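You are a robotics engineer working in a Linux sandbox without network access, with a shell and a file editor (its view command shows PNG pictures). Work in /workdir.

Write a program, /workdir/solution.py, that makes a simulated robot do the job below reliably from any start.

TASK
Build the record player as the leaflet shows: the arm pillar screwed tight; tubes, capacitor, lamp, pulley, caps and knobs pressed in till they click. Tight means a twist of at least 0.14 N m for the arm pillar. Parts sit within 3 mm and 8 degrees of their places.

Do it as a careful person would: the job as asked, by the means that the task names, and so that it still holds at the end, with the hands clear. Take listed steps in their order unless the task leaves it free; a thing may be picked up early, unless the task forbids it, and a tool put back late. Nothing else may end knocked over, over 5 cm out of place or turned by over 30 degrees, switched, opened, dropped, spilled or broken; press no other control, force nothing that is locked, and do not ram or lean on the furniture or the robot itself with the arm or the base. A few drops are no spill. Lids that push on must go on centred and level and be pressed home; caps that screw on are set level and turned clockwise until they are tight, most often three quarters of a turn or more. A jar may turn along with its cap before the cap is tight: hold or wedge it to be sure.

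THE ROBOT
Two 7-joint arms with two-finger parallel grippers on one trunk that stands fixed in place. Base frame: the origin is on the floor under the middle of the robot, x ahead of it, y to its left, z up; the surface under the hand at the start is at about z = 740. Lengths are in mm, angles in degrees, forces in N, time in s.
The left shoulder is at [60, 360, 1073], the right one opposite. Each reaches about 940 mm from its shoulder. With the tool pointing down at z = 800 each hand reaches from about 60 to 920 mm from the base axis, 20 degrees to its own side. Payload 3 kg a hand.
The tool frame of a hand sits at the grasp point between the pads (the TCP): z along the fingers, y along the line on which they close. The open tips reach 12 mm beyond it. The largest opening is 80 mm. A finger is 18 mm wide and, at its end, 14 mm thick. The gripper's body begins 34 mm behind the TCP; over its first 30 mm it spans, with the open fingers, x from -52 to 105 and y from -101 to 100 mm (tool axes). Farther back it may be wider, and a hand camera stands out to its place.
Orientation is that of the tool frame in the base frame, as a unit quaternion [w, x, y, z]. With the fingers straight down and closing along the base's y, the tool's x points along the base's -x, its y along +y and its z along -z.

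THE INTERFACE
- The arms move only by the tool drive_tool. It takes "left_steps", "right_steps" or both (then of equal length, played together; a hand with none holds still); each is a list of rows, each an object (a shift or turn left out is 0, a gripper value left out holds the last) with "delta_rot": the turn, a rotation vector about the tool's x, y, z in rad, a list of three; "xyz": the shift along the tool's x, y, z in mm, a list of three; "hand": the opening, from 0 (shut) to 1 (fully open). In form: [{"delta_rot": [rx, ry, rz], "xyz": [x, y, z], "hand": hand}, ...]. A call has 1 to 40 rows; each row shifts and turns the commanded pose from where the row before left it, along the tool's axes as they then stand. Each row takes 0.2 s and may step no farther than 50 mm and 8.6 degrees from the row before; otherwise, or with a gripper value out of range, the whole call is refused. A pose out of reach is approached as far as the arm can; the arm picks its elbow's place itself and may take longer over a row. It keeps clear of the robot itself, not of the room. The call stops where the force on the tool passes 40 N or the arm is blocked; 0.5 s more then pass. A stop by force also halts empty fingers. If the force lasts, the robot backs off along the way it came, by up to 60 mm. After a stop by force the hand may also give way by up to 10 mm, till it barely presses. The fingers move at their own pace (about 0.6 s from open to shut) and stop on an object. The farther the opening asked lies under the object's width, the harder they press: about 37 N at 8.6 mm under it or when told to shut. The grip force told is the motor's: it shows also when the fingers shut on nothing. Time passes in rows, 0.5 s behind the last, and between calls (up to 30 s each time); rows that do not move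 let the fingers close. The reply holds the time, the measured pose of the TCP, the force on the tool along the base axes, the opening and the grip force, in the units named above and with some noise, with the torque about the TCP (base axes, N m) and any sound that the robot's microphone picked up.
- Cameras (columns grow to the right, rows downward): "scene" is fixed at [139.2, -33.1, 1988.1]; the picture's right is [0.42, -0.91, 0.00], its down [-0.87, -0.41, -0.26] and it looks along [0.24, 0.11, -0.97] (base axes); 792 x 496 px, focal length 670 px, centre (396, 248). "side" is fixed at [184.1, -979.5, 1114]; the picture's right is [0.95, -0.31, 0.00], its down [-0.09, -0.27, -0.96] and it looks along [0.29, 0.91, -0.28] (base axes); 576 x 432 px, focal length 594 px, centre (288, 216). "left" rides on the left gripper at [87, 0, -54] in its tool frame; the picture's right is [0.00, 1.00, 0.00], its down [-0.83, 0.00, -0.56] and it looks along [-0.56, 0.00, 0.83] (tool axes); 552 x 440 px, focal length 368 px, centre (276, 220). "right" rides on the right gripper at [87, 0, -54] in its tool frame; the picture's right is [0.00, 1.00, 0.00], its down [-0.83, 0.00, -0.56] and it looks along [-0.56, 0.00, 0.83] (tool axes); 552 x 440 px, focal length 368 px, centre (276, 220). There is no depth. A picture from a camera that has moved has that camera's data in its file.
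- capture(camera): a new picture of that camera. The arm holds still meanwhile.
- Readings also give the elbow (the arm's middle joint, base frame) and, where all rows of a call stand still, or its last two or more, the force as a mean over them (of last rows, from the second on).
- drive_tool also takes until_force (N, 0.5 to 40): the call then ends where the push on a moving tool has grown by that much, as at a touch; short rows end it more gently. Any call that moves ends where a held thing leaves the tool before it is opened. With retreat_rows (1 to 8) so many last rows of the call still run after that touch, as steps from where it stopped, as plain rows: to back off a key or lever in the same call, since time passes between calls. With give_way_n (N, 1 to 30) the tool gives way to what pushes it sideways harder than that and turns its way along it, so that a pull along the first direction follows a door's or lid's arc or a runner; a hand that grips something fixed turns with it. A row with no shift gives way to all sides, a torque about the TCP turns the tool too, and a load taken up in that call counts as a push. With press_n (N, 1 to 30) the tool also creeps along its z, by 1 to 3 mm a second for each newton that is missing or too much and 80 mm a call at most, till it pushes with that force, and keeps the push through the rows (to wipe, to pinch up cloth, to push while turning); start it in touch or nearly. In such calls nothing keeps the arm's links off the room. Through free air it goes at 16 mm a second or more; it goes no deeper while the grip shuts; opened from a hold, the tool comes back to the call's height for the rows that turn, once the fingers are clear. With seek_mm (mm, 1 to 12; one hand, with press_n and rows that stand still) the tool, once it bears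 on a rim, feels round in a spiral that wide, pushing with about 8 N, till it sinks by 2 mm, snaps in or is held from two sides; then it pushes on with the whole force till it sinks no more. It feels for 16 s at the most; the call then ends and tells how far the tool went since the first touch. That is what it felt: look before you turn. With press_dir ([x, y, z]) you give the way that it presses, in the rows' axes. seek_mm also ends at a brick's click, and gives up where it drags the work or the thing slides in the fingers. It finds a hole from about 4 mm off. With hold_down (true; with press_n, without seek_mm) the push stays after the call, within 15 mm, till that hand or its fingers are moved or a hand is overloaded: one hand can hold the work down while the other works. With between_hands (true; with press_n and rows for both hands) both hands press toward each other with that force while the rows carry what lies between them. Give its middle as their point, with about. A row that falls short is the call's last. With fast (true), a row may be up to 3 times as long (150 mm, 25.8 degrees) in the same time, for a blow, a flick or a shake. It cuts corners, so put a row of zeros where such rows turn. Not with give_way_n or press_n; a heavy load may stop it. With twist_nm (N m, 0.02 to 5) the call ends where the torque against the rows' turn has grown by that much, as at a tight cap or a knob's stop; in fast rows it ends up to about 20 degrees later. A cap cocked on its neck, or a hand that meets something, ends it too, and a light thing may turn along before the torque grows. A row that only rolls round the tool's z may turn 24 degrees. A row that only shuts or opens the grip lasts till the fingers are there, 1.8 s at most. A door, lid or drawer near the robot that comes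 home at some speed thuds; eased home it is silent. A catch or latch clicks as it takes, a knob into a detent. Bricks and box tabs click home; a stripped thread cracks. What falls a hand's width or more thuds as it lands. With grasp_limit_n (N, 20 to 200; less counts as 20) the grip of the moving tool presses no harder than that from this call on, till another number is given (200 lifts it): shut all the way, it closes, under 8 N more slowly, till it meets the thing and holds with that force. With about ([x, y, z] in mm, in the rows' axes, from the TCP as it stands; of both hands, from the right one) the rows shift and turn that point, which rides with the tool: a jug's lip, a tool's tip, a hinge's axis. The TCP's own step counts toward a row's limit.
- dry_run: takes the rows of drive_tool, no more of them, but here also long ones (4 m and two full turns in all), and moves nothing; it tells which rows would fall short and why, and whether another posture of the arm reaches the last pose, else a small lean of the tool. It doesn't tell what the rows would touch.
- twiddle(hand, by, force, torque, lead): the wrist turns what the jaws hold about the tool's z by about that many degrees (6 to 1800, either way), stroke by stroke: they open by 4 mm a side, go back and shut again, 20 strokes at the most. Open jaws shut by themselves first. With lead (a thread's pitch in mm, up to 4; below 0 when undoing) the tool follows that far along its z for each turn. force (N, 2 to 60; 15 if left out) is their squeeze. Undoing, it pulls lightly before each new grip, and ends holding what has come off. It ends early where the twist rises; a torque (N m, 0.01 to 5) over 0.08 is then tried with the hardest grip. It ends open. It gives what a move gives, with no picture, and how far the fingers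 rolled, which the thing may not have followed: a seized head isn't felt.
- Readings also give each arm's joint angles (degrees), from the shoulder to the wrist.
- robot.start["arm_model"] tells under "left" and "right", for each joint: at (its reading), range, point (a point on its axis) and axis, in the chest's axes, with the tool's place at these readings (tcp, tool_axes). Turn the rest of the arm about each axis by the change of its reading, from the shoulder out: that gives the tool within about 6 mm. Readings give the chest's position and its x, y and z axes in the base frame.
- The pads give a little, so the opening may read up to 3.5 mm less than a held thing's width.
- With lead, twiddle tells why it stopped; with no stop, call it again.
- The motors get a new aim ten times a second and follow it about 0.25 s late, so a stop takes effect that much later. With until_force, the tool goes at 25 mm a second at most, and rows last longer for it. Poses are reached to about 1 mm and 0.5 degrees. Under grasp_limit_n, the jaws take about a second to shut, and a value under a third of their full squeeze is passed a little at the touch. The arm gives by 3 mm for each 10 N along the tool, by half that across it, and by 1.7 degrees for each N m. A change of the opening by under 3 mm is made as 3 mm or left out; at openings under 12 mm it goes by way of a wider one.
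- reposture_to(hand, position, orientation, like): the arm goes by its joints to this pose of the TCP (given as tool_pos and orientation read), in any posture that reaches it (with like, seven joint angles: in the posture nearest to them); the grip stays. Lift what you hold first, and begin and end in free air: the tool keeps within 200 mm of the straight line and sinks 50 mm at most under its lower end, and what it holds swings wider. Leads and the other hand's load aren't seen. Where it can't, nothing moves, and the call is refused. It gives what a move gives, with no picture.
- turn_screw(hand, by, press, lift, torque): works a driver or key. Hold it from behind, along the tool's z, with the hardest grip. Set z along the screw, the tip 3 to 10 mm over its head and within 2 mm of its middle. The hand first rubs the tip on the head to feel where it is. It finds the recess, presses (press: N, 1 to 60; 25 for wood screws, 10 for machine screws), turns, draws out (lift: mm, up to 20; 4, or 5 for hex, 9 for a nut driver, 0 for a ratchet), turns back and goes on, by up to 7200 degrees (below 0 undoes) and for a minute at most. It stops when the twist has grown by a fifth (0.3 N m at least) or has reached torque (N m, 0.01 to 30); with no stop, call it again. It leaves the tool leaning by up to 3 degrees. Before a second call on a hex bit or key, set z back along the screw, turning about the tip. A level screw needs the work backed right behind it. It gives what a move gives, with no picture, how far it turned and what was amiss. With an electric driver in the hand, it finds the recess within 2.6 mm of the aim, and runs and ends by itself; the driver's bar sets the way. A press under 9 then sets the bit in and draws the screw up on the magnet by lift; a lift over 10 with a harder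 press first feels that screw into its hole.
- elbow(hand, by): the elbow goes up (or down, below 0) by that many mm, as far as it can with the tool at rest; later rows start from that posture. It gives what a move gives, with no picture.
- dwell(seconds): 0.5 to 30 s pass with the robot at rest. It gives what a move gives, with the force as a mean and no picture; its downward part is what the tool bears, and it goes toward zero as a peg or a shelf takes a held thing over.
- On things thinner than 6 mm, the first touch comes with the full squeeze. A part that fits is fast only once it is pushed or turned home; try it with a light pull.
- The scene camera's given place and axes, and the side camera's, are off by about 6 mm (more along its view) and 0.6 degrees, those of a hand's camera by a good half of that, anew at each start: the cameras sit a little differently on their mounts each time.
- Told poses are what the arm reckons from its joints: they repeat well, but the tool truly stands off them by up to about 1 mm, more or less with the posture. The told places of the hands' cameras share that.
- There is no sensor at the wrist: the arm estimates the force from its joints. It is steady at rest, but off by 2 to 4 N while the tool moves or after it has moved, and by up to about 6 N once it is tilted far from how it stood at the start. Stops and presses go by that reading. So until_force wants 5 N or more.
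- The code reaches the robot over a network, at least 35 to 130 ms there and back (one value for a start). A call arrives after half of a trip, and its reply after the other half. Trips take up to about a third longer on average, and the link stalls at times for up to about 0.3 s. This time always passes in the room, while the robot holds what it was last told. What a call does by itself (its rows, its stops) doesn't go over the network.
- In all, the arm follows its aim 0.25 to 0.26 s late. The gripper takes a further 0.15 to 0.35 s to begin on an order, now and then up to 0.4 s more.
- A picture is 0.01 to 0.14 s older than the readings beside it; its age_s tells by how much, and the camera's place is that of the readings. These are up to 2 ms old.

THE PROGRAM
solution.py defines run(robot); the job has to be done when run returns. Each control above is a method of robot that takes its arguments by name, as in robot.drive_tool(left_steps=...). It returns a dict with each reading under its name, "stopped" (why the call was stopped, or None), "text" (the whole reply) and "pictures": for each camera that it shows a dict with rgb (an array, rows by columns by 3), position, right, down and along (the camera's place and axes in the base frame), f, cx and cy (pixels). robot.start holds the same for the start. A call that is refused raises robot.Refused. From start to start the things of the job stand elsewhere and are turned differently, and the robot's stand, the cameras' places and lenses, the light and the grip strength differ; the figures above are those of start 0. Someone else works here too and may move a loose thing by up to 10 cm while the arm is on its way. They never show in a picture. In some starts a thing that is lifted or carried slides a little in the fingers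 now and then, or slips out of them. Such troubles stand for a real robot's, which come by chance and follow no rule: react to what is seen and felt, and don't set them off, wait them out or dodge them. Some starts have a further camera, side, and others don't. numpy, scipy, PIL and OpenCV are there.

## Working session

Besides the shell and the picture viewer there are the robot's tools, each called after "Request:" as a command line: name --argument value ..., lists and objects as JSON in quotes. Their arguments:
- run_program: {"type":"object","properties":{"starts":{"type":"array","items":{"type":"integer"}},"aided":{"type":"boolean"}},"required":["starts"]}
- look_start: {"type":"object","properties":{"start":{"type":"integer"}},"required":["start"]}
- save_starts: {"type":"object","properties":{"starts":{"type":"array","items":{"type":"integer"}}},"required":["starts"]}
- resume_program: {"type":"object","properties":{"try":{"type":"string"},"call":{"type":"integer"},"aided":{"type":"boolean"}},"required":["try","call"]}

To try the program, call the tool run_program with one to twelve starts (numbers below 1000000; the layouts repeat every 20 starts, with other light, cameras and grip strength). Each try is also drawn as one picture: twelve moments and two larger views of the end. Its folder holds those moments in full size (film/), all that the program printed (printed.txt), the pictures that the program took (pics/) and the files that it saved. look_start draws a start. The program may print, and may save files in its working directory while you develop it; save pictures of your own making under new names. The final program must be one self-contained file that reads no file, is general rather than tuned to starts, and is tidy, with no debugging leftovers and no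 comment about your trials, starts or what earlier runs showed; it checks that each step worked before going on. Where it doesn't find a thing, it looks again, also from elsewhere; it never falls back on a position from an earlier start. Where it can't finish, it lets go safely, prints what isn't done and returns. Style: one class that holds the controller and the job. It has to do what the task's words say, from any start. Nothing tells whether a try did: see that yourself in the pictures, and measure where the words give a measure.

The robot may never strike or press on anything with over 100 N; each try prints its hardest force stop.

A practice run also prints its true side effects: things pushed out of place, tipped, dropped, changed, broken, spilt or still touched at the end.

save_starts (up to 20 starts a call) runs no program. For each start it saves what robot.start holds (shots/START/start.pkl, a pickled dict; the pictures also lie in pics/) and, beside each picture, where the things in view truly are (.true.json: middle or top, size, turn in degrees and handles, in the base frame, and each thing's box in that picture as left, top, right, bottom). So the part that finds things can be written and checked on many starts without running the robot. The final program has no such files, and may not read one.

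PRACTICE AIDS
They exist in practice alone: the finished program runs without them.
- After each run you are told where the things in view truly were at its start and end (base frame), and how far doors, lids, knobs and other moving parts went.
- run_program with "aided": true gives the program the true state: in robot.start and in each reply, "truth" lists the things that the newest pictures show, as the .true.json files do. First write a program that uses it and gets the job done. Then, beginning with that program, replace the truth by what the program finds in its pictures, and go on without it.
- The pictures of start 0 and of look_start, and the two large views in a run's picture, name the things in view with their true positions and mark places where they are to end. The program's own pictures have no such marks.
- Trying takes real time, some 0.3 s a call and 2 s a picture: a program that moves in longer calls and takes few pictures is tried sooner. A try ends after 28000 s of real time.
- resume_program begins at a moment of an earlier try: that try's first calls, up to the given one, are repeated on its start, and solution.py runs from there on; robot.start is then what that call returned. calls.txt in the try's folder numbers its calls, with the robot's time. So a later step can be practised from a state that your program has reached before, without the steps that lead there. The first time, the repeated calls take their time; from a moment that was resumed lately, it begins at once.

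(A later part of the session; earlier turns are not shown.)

```bash
cd /workdir && cat src/30_find.py src/45_look.py
```

```text
    # ------------------------------------------------------------------ finding things

    def mosaic(self, views, height, hidden):
        """A map of how far a level plane looks lighter and warmer than the table, 4 mm to the cell."""
        grid = np.stack(np.meshgrid(np.arange(150, 1200, 4.0), np.arange(-800, 800, 4.0), [height], indexing="ij"), -1)[:, :, 0]
        total, count = np.zeros(grid.shape[:2]), np.zeros(grid.shape[:2])
        for view in views:
            bare = self.expect(view, hidden)[1] < 0
            light, warm = view.log.mean(2), view.log[..., 0] - view.log[..., 2]
            greyest = bare & (warm < np.percentile(warm[bare], 35)) & (light > np.percentile(light[bare], 15))
            pale = np.clip((light - np.median(light[greyest]) - 0.1) / 0.25, 0, 1)
            pale *= np.clip((warm - np.median(warm[greyest]) - 0.01) / 0.05, 0, 1)
            pixels = self.project(view, grid)
            shown = self.in_frame(view, pixels) & (self.sample(bare.astype(np.float32), pixels) > 0.99)
            total += shown * self.sample(pale.astype(np.float32), pixels)
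            count += shown
        return grid, ((total - count / 2) / np.maximum(count, 1)).astype(np.float32)

    def find_patches(self, views, middle, span, light, dark, yaws, hidden):
        """The turns and places round a middle at which one rectangle looks light and the rest of a larger one dark."""
        grid, pale = self.mosaic(views, middle[2], hidden)
        cells = np.stack(np.meshgrid(*[np.arange(-260, 261, 4.0)] * 2, [0.0], indexing="ij"), -1)[:, :, 0]
        scores = []
        for yaw in yaws:
            local = (cells @ turn("z", yaw))[..., :2]
            inner, outer = (((local >= low) & (local <= high)).all(-1) for low, high in (light, dark))
            kernel = inner / inner.sum() - (outer & ~inner) / (outer & ~inner).sum()
            scores.append(cv2.filter2D(pale, -1, kernel.astype(np.float32), borderType=cv2.BORDER_CONSTANT))
        best, turns = np.max(scores, 0), np.argmax(scores, 0)
        peaks = np.argwhere((best == ndimage.maximum_filter(best, 9)) & (np.abs(grid - middle)[..., :2] < span).all(-1))
        peaks = sorted(map(tuple, peaks), key=lambda cell: -best[cell])[:5]
        return [(yaws[turns[cell]], grid[cell]) for cell in peaks]

    def find_deck(self, views):
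        half = np.array(DECK_HALF)
        for yaw, place in self.find_patches(views, [600, 0, self.table + DECK_HEIGHT], (350, 500), (-half, half),
                                            (-half - 20, half + 20), range(-90, 90, 3), []):
            ways = [Record(name="chassis", shape=DECK, p=place, R=turn("z", yaw + more)) for more in (0, 180)]
            shown = [view for view in views if self.in_frame(view, self.project(view, place), -50)]
            shares = [np.mean([self.fit([view], copy(deck), [], (6, 6, 3, 0.3, 0.3, 2), (14, 10, 6, 3, 2)) for view in shown] or [0])
                      for deck in ways]
            if max(shares) > 0.5:
                deck = ways[int(np.argmax(shares))]
                self.fit(shown, deck, [], (6, 6, 2, 0, 0, 2), (10, 6, 4))
                return deck
        return None

    def find_leaflet(self, views):
        """The leaflet that leans behind the chassis."""
        half, found = LEAFLET_HALF, [(0.3, None)]
        for yaw, place in self.find_patches(views, self.deck.p + [260, 0, -DECK_HEIGHT], (130, 250), ((0, -half), (30, half)),
                                            ((-25, -half - 30), (30, half + 30)), range(-30, 31, 2), [self.deck]):
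            for aside in (0, -25, 25):
                R = turn("z", yaw)
                board = Record(name="leaflet", shape=LEAFLET, p=place + aside * R[:, 1], R=R @ turn("y", LEAFLET_LEAN))
                found.append((self.fit(views, board, [self.deck], (6, 15, 0.5, 0, 1, 2), (14, 10, 6, 3, 2), R), board))
        return max(found, key=lambda item: item[0])[1]

    def expect(self, view, things):
        """The picture that the known things and the fingers should give: log colours and indices."""
        height, width = view.log.shape[:2]
        pixels = np.stack(np.meshgrid(np.arange(1.5, width, 4), np.arange(1.5, height, 4)), -1)
        _, colour, index = self.cast(view, pixels.reshape(-1, 2), things + [view.fingers])
        colour, index = colour.reshape(*pixels.shape[:2], 3), index.reshape(pixels.shape[:2])
        return [cv2.resize(image.astype(np.float32), (width, height), interpolation=cv2.INTER_NEAREST) for image in (colour, index)]

    def balance(self, view, things):
        """Takes the light's strength and tint out of a picture, and marks what the known things don't explain."""
        expected, index = self.expect(view, things)
        flat = cv2.erode((np.abs(cv2.Laplacian(expected[..., 0], -1)) < 1e-3).astype(np.uint8), np.ones((7, 7))) > 0
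        bare = flat & ((index < 0) | np.isclose(expected[..., 0], math.log(BEIGE[0]), atol=0.01))
        gain = cv2.GaussianBlur(view.log, (0, 0), 0.8) - expected
        local = np.median(gain[bare], 0) if bare.any() else np.zeros(3)
        for slack, size in ((0.3, 60), (0.15, 30), (0.1, 20)):
            weight = (bare * self.likeness(gain - local, np.zeros(3), 0.08, slack)).astype(np.float32)[::4, ::4, None] + 1e-4
            small = np.concatenate([(gain - local)[::4, ::4] * (weight - 1e-4), weight], 2).astype(np.float32)
            small = cv2.GaussianBlur(small, (0, 0), size / 4)
            local = local + cv2.resize(small[..., :3] / (small[..., 3:] + 0.01), view.log.shape[1::-1])
        view.plain = (gain - local + expected).astype(np.float32)
        light = view.log.mean(2)
        glints = cv2.GaussianBlur(np.clip(light - cv2.medianBlur(light, 5) - 0.08, 0, 0.2), (0, 0), 3) / 0.012
        view.odd = (bare * np.clip(1 - self.likeness(gain - local, np.zeros(3), 0.1, 0.22) + glints, 0, 1)).astype(np.float32)
        view.slopes = [cv2.Sobel(cv2.GaussianBlur(view.rgb, (0, 0), 0.8), -1, *order, scale=0.25) / view.smooth
                       for order in ((1, 0), (0, 1))]

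    @staticmethod
    def likeness(seen, colour, hue_slack=None, light_slack=0.4):
        """How alike log colours are, from 0 to 1."""
        gap = seen - colour
        light = gap.mean(-1)
        if hue_slack is None:
            hue_slack = 0.09 + 0.25 * np.linalg.norm(colour - colour.mean(-1, keepdims=True), axis=-1)
        return np.exp(-0.5 * (((gap - light[..., None]) ** 2).sum(-1) / hue_slack ** 2 + (light / light_slack) ** 2))

    def seeds(self, view, key, count=4):
        """Pixels at which a part's key patch may lie."""
        colour, _, radius = key
        size = radius * view.f / (view.p[2] - self.table) * max(-view.R[2, 2], 0.7)
        like = (view.odd * self.likeness(view.plain, np.log(colour))).astype(np.float32)
        blob = cv2.GaussianBlur(like, (0, 0), 0.6 * size) - 0.8 * cv2.GaussianBlur(like, (0, 0), 1.5 * size)
        rows, columns = np.nonzero((blob == ndimage.maximum_filter(blob, int(2 * size) | 1)) & (blob > 0.07))
        order = np.argsort(-blob[rows, columns])[:count]
        return np.c_[columns, rows][order].astype(float)

    def guesses(self, view, name, key, pixel, pose, others):
        """The likeliest places of a part in a resting pose (its axes and height) whose key patch lies near a pixel."""
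        model, (lying, height) = KINDS[name], pose
        low, high = self.bounds(model.shape)
        step = min(12.0, 400 / np.linalg.norm(np.maximum(high - key[1], key[1] - low)))
        span = 360 if model.symmetry == 1 or abs(lying[2, 2]) < 0.9 else 180 if model.symmetry else 1
        scale = view.f / (view.p[2] - self.table)
        grain, reach = max(1.5, 0.8 * scale), (key[2] + 3) * scale
        shifts = np.stack(np.meshgrid(*[np.arange(-reach, reach + 0.1, grain)] * 2), -1).reshape(-1, 2)
        shifts = shifts[np.hypot(*shifts.T) < reach]
        others, found = others + [view.fingers], []
        for yaw in np.arange(0, span, step):
            R = turn("z", yaw) @ lying
            patch = R @ key[1]

            def place(at):
                ray = self.rays(view, at[None])[0]
                return view.p + ray * (height + patch[2] - view.p[2]) / min(ray[2], -0.1) - patch

            part = Record(name=name, shape=model.shape, R=R, p=place(pixel))
            edges = self.edges(view, part, others, 4 * max(1.0, scale))
            if len(edges.pixels) > 8:
                spots = edges.pixels[:, None] + shifts
                gradient = sum(self.sample(view.slopes[k], spots) * edges.normals[:, None, k:k + 1] for k in (0, 1))
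                score = np.clip(self.response(gradient, edges) / 0.3, -0.3, np.where(edges.faint, 0.5, 1)[:, None]).sum(0)
                best = np.argsort(-score)[:40]
                beside = (edges.pixels + np.array([2.5, -2.5])[:, None, None] * edges.normals).reshape(-1, 2)
                colours = self.cast(view, beside, [part] + others)[1]
                alike = self.likeness(self.sample(view.plain, beside[:, None] + shifts[best]), colours[:, None], None, 0.5).mean(0)
                score = score[best] / (len(spots) + 10) * alike
                part.p = place(pixel + shifts[best[score.argmax()]])
                found.append((score.max(), part))
        scores = np.array([score for score, _ in found])
        peaks = np.flatnonzero((scores >= np.roll(scores, 1)) & (scores >= np.roll(scores, -1)) & (scores > 0.15))
        return [found[k][1] for k in peaks[np.argsort(-scores[peaks])][:2]]

    def colour_fit(self, view, part, others):
        """How much of the part is in view, how well its colours agree, and how bare it is round it."""
        low, high = self.bounds(part.shape)
        corners = np.array([np.where(corner, high, low) for corner in np.ndindex(2, 2, 2)])
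        pixels = self.project(view, corners @ part.R.T + part.p)
        low, high = pixels.min(0), pixels.max(0)
        grid = np.stack(np.meshgrid(*np.linspace(1.1 * low - 0.1 * high, 1.1 * high - 0.1 * low, 32).T), -1).reshape(-1, 2)
        whole = self.cast(view, grid, [part])[2] == 0
        _, colour, index = self.cast(view, grid, [part] + others + [view.fingers])
        seen, framed = self.sample(view.plain, grid), self.in_frame(view, grid)
        inside = (index == 0) & framed
        ring = np.diff([ndimage.binary_dilation(whole.reshape(32, 32), iterations=k) for k in (1, 3)], axis=0).ravel()
        ring &= framed & (index != len(others) + 1)
        if not inside.any() or not ring.any():
            return 0.0, 0.0, 0.0
        return (inside.sum() / whole.sum(), self.likeness(seen[inside], colour[inside], None, 0.5).mean(),
                self.likeness(seen[ring], colour[ring] - 0.1, 0.12, 0.35).mean())

    def showing(self, views, part, others, least=0.5):
        """The views in which enough of a part should be seen."""
        size = np.ptp(self.bounds(part.shape))
        views = [view for view in views if self.in_frame(view, self.project(view, part.p), -4 * size)]
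        return [view for view in views if self.colour_fit(view, part, others)[0] > least]

    def judge(self, views, part, others, reaches=(4, 3, 2)):
        """Fits a resting part to the pictures that show it, and tells how sure that makes it."""
        views = self.showing(views, part, others)
        if not views:
            return 0.0
        share = self.fit(views, part, others, (4, 4, 0, 0, 0, 8), reaches)
        _, colours, bare = np.mean([self.colour_fit(view, part, others) for view in views], 0)
        part.terms = share, colours, bare, len(views)  #D
        return share * math.sqrt(colours * bare)

    def polish(self, views, part, others):
        """Tries poses near that of a resting part, and the part turned end for end; gives the surest."""
        middle, aside = KINDS[part.name].keys[0][1], unit(np.cross(UP, part.R[:, 2] + 0.1 * part.R[:, 1]))
        nudges = [(0, 0, 0), (0, 3, 0), (0, -3, 0), (0, 0, 3), (0, 0, -3)]
        if abs(part.R[2, 2]) < 0.9:
            nudges += [(5, 2, 0), (-5, 2, 0), (5, -2, 0), (-5, -2, 0), (180, 0, 0), (180, 0, 4), (180, 0, -4)]
        tries = []
        for yaw, sideways, lengthways in nudges:
            new = copy(part)
            new.R = turn("z", yaw) @ part.R
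            new.p = part.p + ((part.R - new.R) @ middle) * [1, 1, 0] + sideways * aside + lengthways * np.cross(aside, UP)
            new.sure = self.judge(views, new, others, (4, 3, 2, 2))
            tries.append(new)
        return max(tries, key=lambda new: new.sure)

    def candidates(self, views, name, poses, others):
        """Every place at which the pictures may show a part of this kind, the surest first."""
        found = []
        for view in views:
            for key, pixel in [(key, pixel) for key in KINDS[name].keys for pixel in self.seeds(view, key)]:
                for pose in poses:
                    for part in self.guesses(view, name, key, pixel, pose, others):
                        if self.within_reach(part.p) and not any(self.alike(part, old) for old in found):
                            part.sure = self.judge(views, part, others)
                            found.append(part)
        best = []
        for part in sorted(found, key=lambda part: -part.sure):
            if len(best) < 4 and part.sure > SURE / 2 and not self.overlap(part, best):
                best.append(self.polish(views, part, others))
        return sorted(best, key=lambda part: -part.sure)

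    @staticmethod
    def alike(one, other):
        """Whether two poses of a part come to nearly the same."""
        symmetry, cosines = KINDS[one.name].symmetry, (one.R * other.R).sum(0)
        around = abs(cosines[0]) if symmetry == 2 else cosines[0] if symmetry else 1.0
        return np.linalg.norm(one.p - other.p) < 2.5 and min(around, cosines[2]) > 0.99

    def within_reach(self, point):
        return 180 < point[0] < 1050 and abs(point[1]) < 850

    def usual_pose(self, name):
        tilt, height = KINDS[name].lies or (0, 0.0)
        return turn("y", tilt), self.table + height

    def overlap(self, part, others):
        """Whether the part would share its room with one of the others."""
        core = np.array([np.mean(self.bounds([solid]), 0) for solid in part.shape]) @ part.R.T + part.p
        return bool(others) and self.distance(core, others).min() < 2.0

    def find_parts(self, views, names):
        """Looks for the named parts in their usual poses; the large kinds claim their places first."""
        known = self.things()
        for view in views:
            self.balance(view, known)
        for name in [name for name in KINDS if name in names]:
            wanted = names.count(name)
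            for part in self.candidates(views, name, [self.usual_pose(name)], known):
                if wanted and part.sure > SURE and not self.overlap(part, self.things()):
                    self.loose.append(part)
                    wanted -= 1


    # ------------------------------------------------------------------ looking

    def read_camera(self, arm):
        """Where the hand's camera is said to sit in the tool's frame."""
        picture = self.robot.start["pictures"][arm.side]
        axes = Rotation.from_matrix(np.array([picture["right"], picture["down"], picture["along"]]).T).as_matrix()
        return Record(p=(picture["position"] - arm.p) @ arm.R, R=arm.R.T @ axes)

    def look(self, arm):
        """Takes a picture with the arm's camera."""
        reply = self.robot.capture(camera=arm.side)
        self.keep(arm, reply)  #D
        return self.view_of(arm, reply["pictures"][arm.side])

    def view_of(self, arm, picture):
        rgb = picture["rgb"].astype(np.float32)
        view = Record(arm=arm, rgb=rgb, log=np.log(rgb + 8), smooth=cv2.GaussianBlur(rgb, (0, 0), 1.5) + 8,
                      f=picture["f"], centre=np.array([picture["cx"], picture["cy"]]) - 0.5,
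                      fingers=Record(shape=mirrored(arm.width, FINGER_SEEN), p=arm.p, R=arm.R))
        self.mount(view)
        return view

    @staticmethod
    def mount(view):
        """Puts a view's camera on the hand, as well as its place there is known."""
        tool, camera = view.fingers, view.arm.camera
        view.p, view.R = tool.p + tool.R @ camera.p, tool.R @ camera.R

    def look_from(self, arm, q):
        self.travel(arm, q)
        self.pause(arm, 2)
        return self.look(arm)

    def survey(self):
        """Pictures of the whole table from high above."""
        views = []
        for arm in self.arms:
            for x, y, tilt, yaw in ((420, 470, 32, 0), (570, 470, 12, 0), (540, 150, 12, -15), (420, 150, 32, -15)):
                R = turn("z", yaw * arm.sign) @ turn("y", tilt) @ TOOL_DOWN
                p = np.array([x, y * arm.sign, self.table + 410]) - R @ arm.camera.p
                views.append(self.look_from(arm, self.postures(arm, p[None], R[None])[0][0]))
        return views

    def look_at(self, target, distance, yaw=None, slant=0.0, arms=None):
        """A picture of a point from the nearest clear pose to the wished one, or None.

        yaw is the heading of the camera's view, slant how far it looks ahead instead of straight down.
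        """
        grid = np.stack(np.meshgrid(np.arange(-180, 180, 20.0), [-10, 0, 12, 24, 34], [1, 1.3]), -1).reshape(-1, 3)
        R = turn("z", grid[:, :1]) @ turn("y", 34 - grid[:, 1:2]) @ TOOL_DOWN
        wish = np.abs(grid[:, 1] - slant) / 20 + 3 * (grid[:, 2] - 1)
        if yaw is not None:
            wish += np.abs((grid[:, 0] - yaw + 180) % 360 - 180) / 25
        found = []
        for arm in arms or self.arms:
            p = target - R @ arm.camera.p - distance * grid[:, 2:] * (R @ arm.camera.R[:, 2])
            q, cost = self.postures(arm, p, R)
            cost += wish + np.linalg.norm(p - arm.p, axis=1) / 2000
            found += [(cost[k], arm, q[k]) for k in np.flatnonzero(np.isfinite(cost))]
        for _, arm, q in sorted(found, key=lambda item: item[0]):
            eye = self.forward(arm, q[None])[0] + self.forward(arm, q[None])[1] @ arm.camera.p
            sight = np.linspace(eye[0], target, 20)[:-2]
            if self.path_gaps(arm, q[None], self.other(arm).rest)[0] > 25 and self.distance(sight, self.things()[:2]).min() > 5:
                return self.look_from(arm, q)
        return None

    def scan(self, yaw=0.0, slant=0.0):
        """Pictures of the table all round the chassis, near enough to tell the parts apart."""
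        spots = [(170, 490), (0, 490), (-170, 490), (-170, 260), (0, 260), (170, 260), (170, 80), (-190, 80)]
        views = [self.look_at(self.deck.p + self.deck.R @ [x, y * arm.sign, -DECK_HEIGHT], 280, yaw * arm.sign, slant, [arm])
                 for arm in self.arms for x, y in spots]
        return [view for view in views if view]

    def calibrate(self):
        """Finds how both cameras truly sit, and with that the chassis, from views of it all round."""
        places = []
        for arm in self.arms:
            views = [self.look_at(self.deck.p + self.deck.R @ [20, 20 * arm.sign, 0], distance, yaw, slant, [arm])
                     for yaw, slant, distance in ((0, 0, 270), (80, 34, 250), (-80, 34, 250), (-130 * arm.sign, 0, 230), (0, 34, 220))]
            places += self.adjust_camera(arm, [view for view in views if view])
        self.deck.p = np.mean([deck.p for deck in places], 0)
        self.deck.R = Rotation.from_matrix([deck.R for deck in places]).mean().as_matrix()
        self.deck.R = turn("z", np.degrees(rotvec(self.deck.R)[2]))
        self.table = self.deck.p[2] - DECK_HEIGHT

    def adjust_camera(self, arm, views):
        """Sets the camera so that the chassis is level and alike in all views and the pads are in their place."""
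        sights = []
        for view in views:
            deck = copy(self.deck)
            self.fit([view], deck, [], (4, 4, 4, 1, 1, 1), (16, 12, 8, 6))
            if self.fit([view], deck, [], (4, 4, 4, 1, 1, 1), (4, 3, 2, 1.5)) > 0.6:
                sights.append((view, (deck.p - view.p) @ view.R, view.R.T @ deck.R))
        if len(sights) < 3:
            raise Trouble("the chassis doesn't show well enough to set the camera by")
        told = arm.camera

        def misfit(x, pads):
            arm.camera = camera = Record(p=told.p + x[:3], R=told.R @ spin(np.radians(x[3:6])))
            errors = [x[:3] / 3, x[3:6] / 0.5]
            if pads:
                errors += [(camera.p + camera.R @ pads.p) / 0.15, [np.degrees(rotvec(camera.R @ pads.R)[2]) / 0.07]]
            for view, p, R in sights:
                self.mount(view)
                errors += [(view.p + view.R @ p - self.deck.p - x[6:9]) / 0.5,
                           (np.degrees(rotvec(view.R @ R @ self.deck.R.T)) - x[9] * UP) / 0.1]
            return np.concatenate(errors)

        pads = None
        for _ in range(2):
            misfit(least_squares(misfit, np.zeros(10), loss="soft_l1", args=[pads]).x, pads)
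            pads = pads or self.find_pads([view for view, _, _ in sights])
        return [Record(p=view.p + view.R @ p, R=view.R @ R) for view, p, R in sights]

    def find_pads(self, views):
        """The tool's pose in the camera's frame, by the outer edges of the pads, which all the views share."""
        view, tool = copy(views[0]), views[0].fingers
        view.rgb = np.mean([view.rgb for view in views], 0)
        view.smooth = np.mean([view.smooth for view in views], 0)
        low, high = self.bounds(tool.shape[:2])
        pads = Record(shape=[box(*zip(low, high), BLACK)], p=tool.p, R=tool.R)
        gap = box(*zip(low + [-1, 8, -1], high + [1, -8, 1]), GREY)
        for reach in (14, 12, 9, 6, 4, 3, 2, 1.5):
            view.fingers = Record(shape=[gap] + tool.shape[4:], p=pads.p, R=pads.R)
            self.fit([view], pads, [], (1, 1, 1, 0, 0, 0.3), (reach,), tool.R)
        return Record(p=(pads.p - view.p) @ view.R, R=view.R.T @ pads.R)
```

```bash
cd /workdir && cat src/40_arms.py
```

```text
    # ------------------------------------------------------------------ the arms' geometry

    def read_arm(self, side, sign):
        model, chest = self.robot.start["arm_model"][side], np.array(self.robot.start["chest position"])
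        axes = unit(np.array(model["axis"]))
        tool = Rotation.from_matrix(np.array(model["tool_axes"]).T).as_matrix()
        return Record(side=side, sign=sign, zero=np.radians(model["at"]), limits=np.radians(model["range"]),
                      points=chest + model["point"], axes=axes, tcp=chest + model["tcp"], tool=tool, load=None)

    @staticmethod
    def forward(arm, q):
        """For rows of joint angles: the tool's places and axes, and the joints' points and axes."""
        R, shift = np.tile(np.eye(3), (len(q), 1, 1)), np.zeros((len(q), 3))
        points, axes = [], []
        for point, axis, angle in zip(arm.points, arm.axes, (q - arm.zero).T):
            points.append(R @ point + shift)
            axes.append(R @ axis)
            R = R @ spin(np.outer(angle, axis))
            shift = points[-1] - R @ point
        return R @ arm.tcp + shift, R @ arm.tool, np.stack(points, 1), np.stack(axes, 1)

    def inverse(self, arm, p, R, q, rounds=30):
        """Joint angles that give the tool's poses, found from q on with its swivel kept, and whether they do."""
        swivel = q[:, 2].copy()
        for left in range(rounds, -1, -1):
            tool_p, tool_R, points, axes = self.forward(arm, q)
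            error = np.c_[(p - tool_p) / 300, rotvec(R @ tool_R.swapaxes(1, 2))]
            if left:
                J = np.concatenate([np.cross(axes, tool_p[:, None] - points) / 300, axes], 2).swapaxes(1, 2)
                wish = np.zeros_like(q)
                wish[:, 2] = 0.4 * (swivel - q[:, 2]) * (left > 4)
                rest = error[..., None] - J @ wish[..., None]
                step = wish + (J.swapaxes(1, 2) @ np.linalg.solve(J @ J.swapaxes(1, 2) + 1e-3 * np.eye(6), rest))[..., 0]
                q = np.clip(q + step / np.maximum(1, np.abs(step).max(1, keepdims=True) / 0.4), *arm.limits.T)
        return q, np.linalg.norm(error, axis=1) < 0.003

    def postures(self, arm, p, R):
        """The easiest posture for each of the tool's poses, and what it costs (inf where there is none)."""
        swivels = (0.0, -0.6, 0.6)
        p, R = np.tile(p, (len(swivels), 1)), np.tile(R, (len(swivels), 1, 1))
        q = np.tile(NEAT_POSTURE, (len(p), 1))
        wrist = p - 200 * R[:, :, 2] - arm.points[0]
        q[:, 0] = np.arctan2(wrist[:, 1], wrist[:, 0]) * arm.axes[0, 2]
        _, tool, _, axes = self.forward(arm, q)
        rest = tool.swapaxes(1, 2) @ R
        roll = np.arctan2(rest[:, 1, 0] - rest[:, 0, 1], rest[:, 0, 0] + rest[:, 1, 1])
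        middle = arm.limits[6].mean()
        q[:, 6] = (roll * (axes[0, 6] @ tool[0, :, 2]) - middle + np.pi) % (2 * np.pi) - np.pi + middle
        q[:, 2] = np.repeat(swivels, len(p) // len(swivels))
        q, reached = self.inverse(arm, p, R, q)
        cost = np.where(reached, self.strain(arm, q), np.inf).reshape(len(swivels), -1)
        best, poses = cost.argmin(0), np.arange(cost.shape[1])
        return q.reshape(len(swivels), -1, 7)[best, poses], cost[best, poses]

    @staticmethod
    def strain(arm, q):
        """The cost of postures: joints near their limits, a straight wrist or elbow, a twisted arm."""
        spare = np.degrees(np.minimum(q - arm.limits[:, 0], arm.limits[:, 1] - q))
        spare[:, 3] = np.minimum(spare[:, 3], np.degrees(q[:, 3]) - 24)
        spare[:, 5] = np.minimum(spare[:, 5], np.degrees(q[:, 5]) - 10)
        cost = 2 * np.exp(-spare / 8).sum(1) + 0.5 * q[:, 2] ** 2 + 0.15 * q[:, 4] ** 2 + 0.02 * (q[:, 6] - arm.limits[6].mean()) ** 2
        return np.where(spare.min(1) > 4, cost, np.inf)

    # ------------------------------------------------------------------ keeping clear

    def distance(self, points, things, most=60.0):
        """The distance of points from the nearest of the things (below 0 inside), up to a limit."""
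        flat = points.reshape(-1, 3)
        nearest = np.full(len(flat), most)
        span_low, span_high = flat.min(0) - most, flat.max(0) + most
        for thing in things:
            low, high = self.bounds(thing.shape)
            middle, half = thing.p + thing.R @ (low + high) / 2, np.abs(thing.R) @ (high - low) / 2
            if (middle + half < span_low).any() or (middle - half > span_high).any():
                continue
            near = np.flatnonzero((np.abs(flat - middle) < half + most).all(1))
            x, y, z = ((flat[near] - thing.p) @ thing.R).T
            best = nearest[near]
            for s in thing.shape:
                gaps = [np.maximum(s.low[2] - z, z - s.high[2])]
                if s.round:
                    gaps.append(np.hypot(x - s.at[0], y - s.at[1]) - max(s.r0, s.r1))
                else:
                    gaps += [np.maximum(s.low[0] - x, x - s.high[0]), np.maximum(s.low[1] - y, y - s.high[1])]
                outside = np.sqrt(sum(np.maximum(gap, 0) ** 2 for gap in gaps))
                best = np.minimum(best, np.where(outside > 0, outside, np.max(gaps, 0)))
            nearest[near] = best
        return nearest.reshape(points.shape[:-1])

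    @staticmethod
    def skin(shape, step):
        """Points all over the surface of a shape."""
        points = []
        for s in shape:
            lines = [np.linspace(low, high, math.ceil((high - low) / step) + 1) for low, high in zip(s.low, s.high)]
            grid = np.stack(np.meshgrid(*lines), -1).reshape(-1, 3)
            grid = grid[((grid == s.low) | (grid == s.high)).any(1)]
            if s.round:
                out = grid[:, :2] - s.at
                grid[:, :2] = s.at + unit(out) * np.abs(out).max(1, keepdims=True)
            points.append(grid)
        return np.vstack(points)

    def arm_balls(self, arm, q):
        """The middles (posture, ball, xyz) and the radii of balls that enclose the arm, the hand's last."""
        p, R, points, axes = self.forward(arm, q)
        backward = {4: points[:, 3] - points[:, 4], 6: -R[:, :, 2]}
        for joint, way in backward.items():
            axes[:, joint] *= np.sign((axes[:, joint] * way).sum(1, keepdims=True))
        middles = [points[:, joint] + along * axes[:, axis] for joint, axis, along, _ in ARM_BALLS]
        return np.stack(middles + [p - 60 * R[:, :, 2]], 1), np.array([ball[3] for ball in ARM_BALLS] + [125.0])

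    def arm_gaps(self, arm, q, things, other_q=None):
        """How far the arm's links stay from everything, the other arm included, in each posture."""
        other = self.other(arm)
        middles, radii = self.arm_balls(arm, q)
        links = np.minimum(self.distance(middles[:, :-1], things + self.surroundings, 160.0), middles[:, :-1, 2] - self.table)
        links[:, :3] = np.minimum(links[:, :3], self.distance(middles[:, :3], self.columns, 160.0))
        others, other_radii = self.arm_balls(other, (other.rest if other_q is None else other_q)[None])
        apart = np.linalg.norm(middles[:, :, None] - others[0], axis=3) - other_radii - 30
        return np.minimum((links - radii[:-1]).min(1), (apart.min(2) - radii).min(1))

    def gaps(self, points, p, R, things, most=25.0):
        """How far points of the tool stay from the table and from the things, in each of its poses."""
        placed = p[:, None] + points @ R.swapaxes(1, 2)
        return placed[..., 2].min(1) - self.table, self.distance(placed, things + self.surroundings + self.columns, most).min(1)

    def other(self, arm):
        return next(other for other in self.arms if other is not arm)

    def path_gaps(self, arm, q, other_q):
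        """How far the whole arm, with its hand and load, stays from everything in each posture."""
        points = [self.skin(HAND + mirrored(arm.width, FINGERTIP + STEM), 16.0)]
        if arm.load:
            points.append(self.skin(arm.load.shape, 10.0) @ arm.load.R.T + arm.load.p)
        p, R = self.forward(arm, q)[:2]
        things = self.things()
        return np.min([*self.gaps(np.vstack(points), p, R, things, 60.0), self.arm_gaps(arm, q, things, other_q)], 0)

    # ------------------------------------------------------------------ moving

    def absorb(self, reply):
        for arm in self.arms:
            w, x, y, z = reply[f"{arm.side}_orientation"]
            arm.p, arm.R = np.array(reply[f"{arm.side}_tool_pos"], float), Rotation.from_quat([x, y, z, w]).as_matrix()
            arm.q, arm.width = np.radians(reply[f"{arm.side}_joint angles"]), reply[f"{arm.side}_grip_width"]
            arm.force = np.array(reply[f"{arm.side}_contact_force"])
        self.heard += "".join(line for line in reply.get("text", "").splitlines() if line.startswith("heard"))
        return reply

    def command(self, control, **arguments):
        try:
            return self.absorb(getattr(self.robot, control)(**arguments))
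        except self.robot.Refused as refusal:
            raise Trouble(f"{control} was refused: {refusal}") from refusal

    def drive(self, arm, rows, **stops):
        return self.command("drive_tool", **{f"{arm.side}_steps": rows}, **stops)

    def pause(self, arm, rows=1):
        return self.drive(arm, [{"xyz": [0, 0, 0]}] * rows)

    def glide(self, arm, p, R=None, step=30.0, **stops):
        """Moves the tool along a straight line; gives the reply."""
        rotation = np.zeros(3) if R is None else rotvec(arm.R.T @ R)
        count = max(1, math.ceil(np.linalg.norm(p - arm.p) / step), math.ceil(np.degrees(np.linalg.norm(rotation)) / 6))
        rows = [{"xyz": ((p - arm.p) / count @ arm.R @ spin(rotation * row / count)).tolist(),
                 "delta_rot": (rotation / count).tolist()} for row in range(count)]
        for first in range(0, count, 40):
            reply = self.drive(arm, rows[first:first + 40], **stops)
            if reply["stopped"]:
                break
        return reply

    def move(self, arm, p, R=None, **stops):
        """Moves the tool straight through free air."""
        if self.glide(arm, p, R, **stops)["stopped"]:
            raise Trouble("the hand met something on its way")

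    def lower(self, arm, p, R, force=8.0):
        """Goes down slowly, the last of the way gently; tells how far short of the place something stopped it."""
        for height, step in ((5.0, CAUTIOUS), (0.0, GENTLE)):
            if arm.p[2] > p[2] + height and self.glide(arm, p + height * UP, R, step, until_force=force)["stopped"]:
                return arm.p[2] - p[2]
        return 0.0

    def approach(self, arm, p, R):
        """Goes slowly to a place where nothing should be."""
        if self.glide(arm, p, R, CAUTIOUS, until_force=10)["stopped"]:
            raise Trouble("the hand met something on its way down")

    def rise(self, arm, height):
        """Goes straight up, slowly at first."""
        top = arm.p + height * UP
        self.glide(arm, arm.p + min(height, 24) * UP, step=4)
        self.glide(arm, top, step=15)

    def aim(self, arm, p, R):
        """Brings the tool to a pose as exactly as it goes."""
        for _ in range(4):
            if np.linalg.norm(p - arm.p) < 0.25 and np.degrees(np.linalg.norm(rotvec(arm.R.T @ R))) < 0.25:
                break
            self.move(arm, p, R, step=CAUTIOUS)
            self.pause(arm, 2)

    def set_opening(self, arm, opening, **limits):
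        self.drive(arm, [{"hand": float(np.clip(opening / 80, 0, 1))}], **limits)

    def raised(self, arm, q, height):
        """The posture in which the tool stands higher up, drawn in as far as it has to be."""
        p, R = self.forward(arm, q[None])[:2]
        inward = unit((arm.points[0] - p[0]) * [1, 1, 0])
        targets = np.r_[p[0, :2], max(p[0, 2], height)] + np.outer([0, 40, 90], inward)
        found, reached = self.inverse(arm, targets, np.tile(R, (3, 1, 1)), np.tile(q, (3, 1)))
        return found[reached][0] if reached.any() else q

    def travel(self, arm, goal):
        """Brings the arm into a posture by the first route that keeps well clear of everything."""
        other = self.other(arm)
        if goal is not arm.rest and np.abs(other.q - other.rest).max() > 0.1:
            self.travel(other, other.rest)
        best_margin, best = -np.inf, None
        for route in self.routes(arm, arm.q, goal):
            legs = [np.linspace(a, b, 2 + int(np.abs(b - a).max() / 0.05)) for a, b in zip(route, route[1:])]
            path = np.vstack(legs)
            gaps, p = self.path_gaps(arm, path, other.q), self.forward(arm, path)[0]
            near_ends = [gaps[end] - 3 + 0.1 * np.linalg.norm(p - p[end], axis=1) for end in (0, -1)]
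            margin = (gaps - np.minimum(np.min(near_ends, 0), 45.0)).min()
            if margin > best_margin:
                best_margin, best, least = margin, route, gaps.min()
            if margin > 0:
                break
        if best_margin < 0 and least < 10:
            raise Trouble("there is no clear way for the arm")
        for a, b in zip(best, best[1:]):
            for q in np.linspace(a, b, 2 + int(np.abs(b - a).max() / 1.2))[1:]:
                self.reposture(arm, q)

    def routes(self, arm, start, goal):
        yield [start, goal]
        for height in self.table + np.array([230.0, 340.0]):
            up, over = self.raised(arm, start, height), self.raised(arm, goal, height)
            yield from ([start, up, goal], [start, over, goal], [start, up, over, goal])
        for roll in (up[6], over[6]):
            yield [start, up, np.r_[arm.rest[:6], roll], over, goal]

    def reposture(self, arm, q):
        if np.abs(q - arm.q).max() > 0.01:
            p, R = self.forward(arm, q[None])[:2]
            x, y, z, w = Rotation.from_matrix(R[0]).as_quat().tolist()
            reply = self.command("reposture_to", hand=arm.side, position=p[0].tolist(), orientation=[w, x, y, z],
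                                 like=np.degrees(q).tolist())
            if reply["stopped"]:
                raise Trouble(f"the arm was stopped on its way: {reply['stopped']}")

    def park(self):
        for arm in sorted(self.arms, key=lambda arm: -arm.sign * arm.p[1]):
            self.travel(arm, arm.rest)
```

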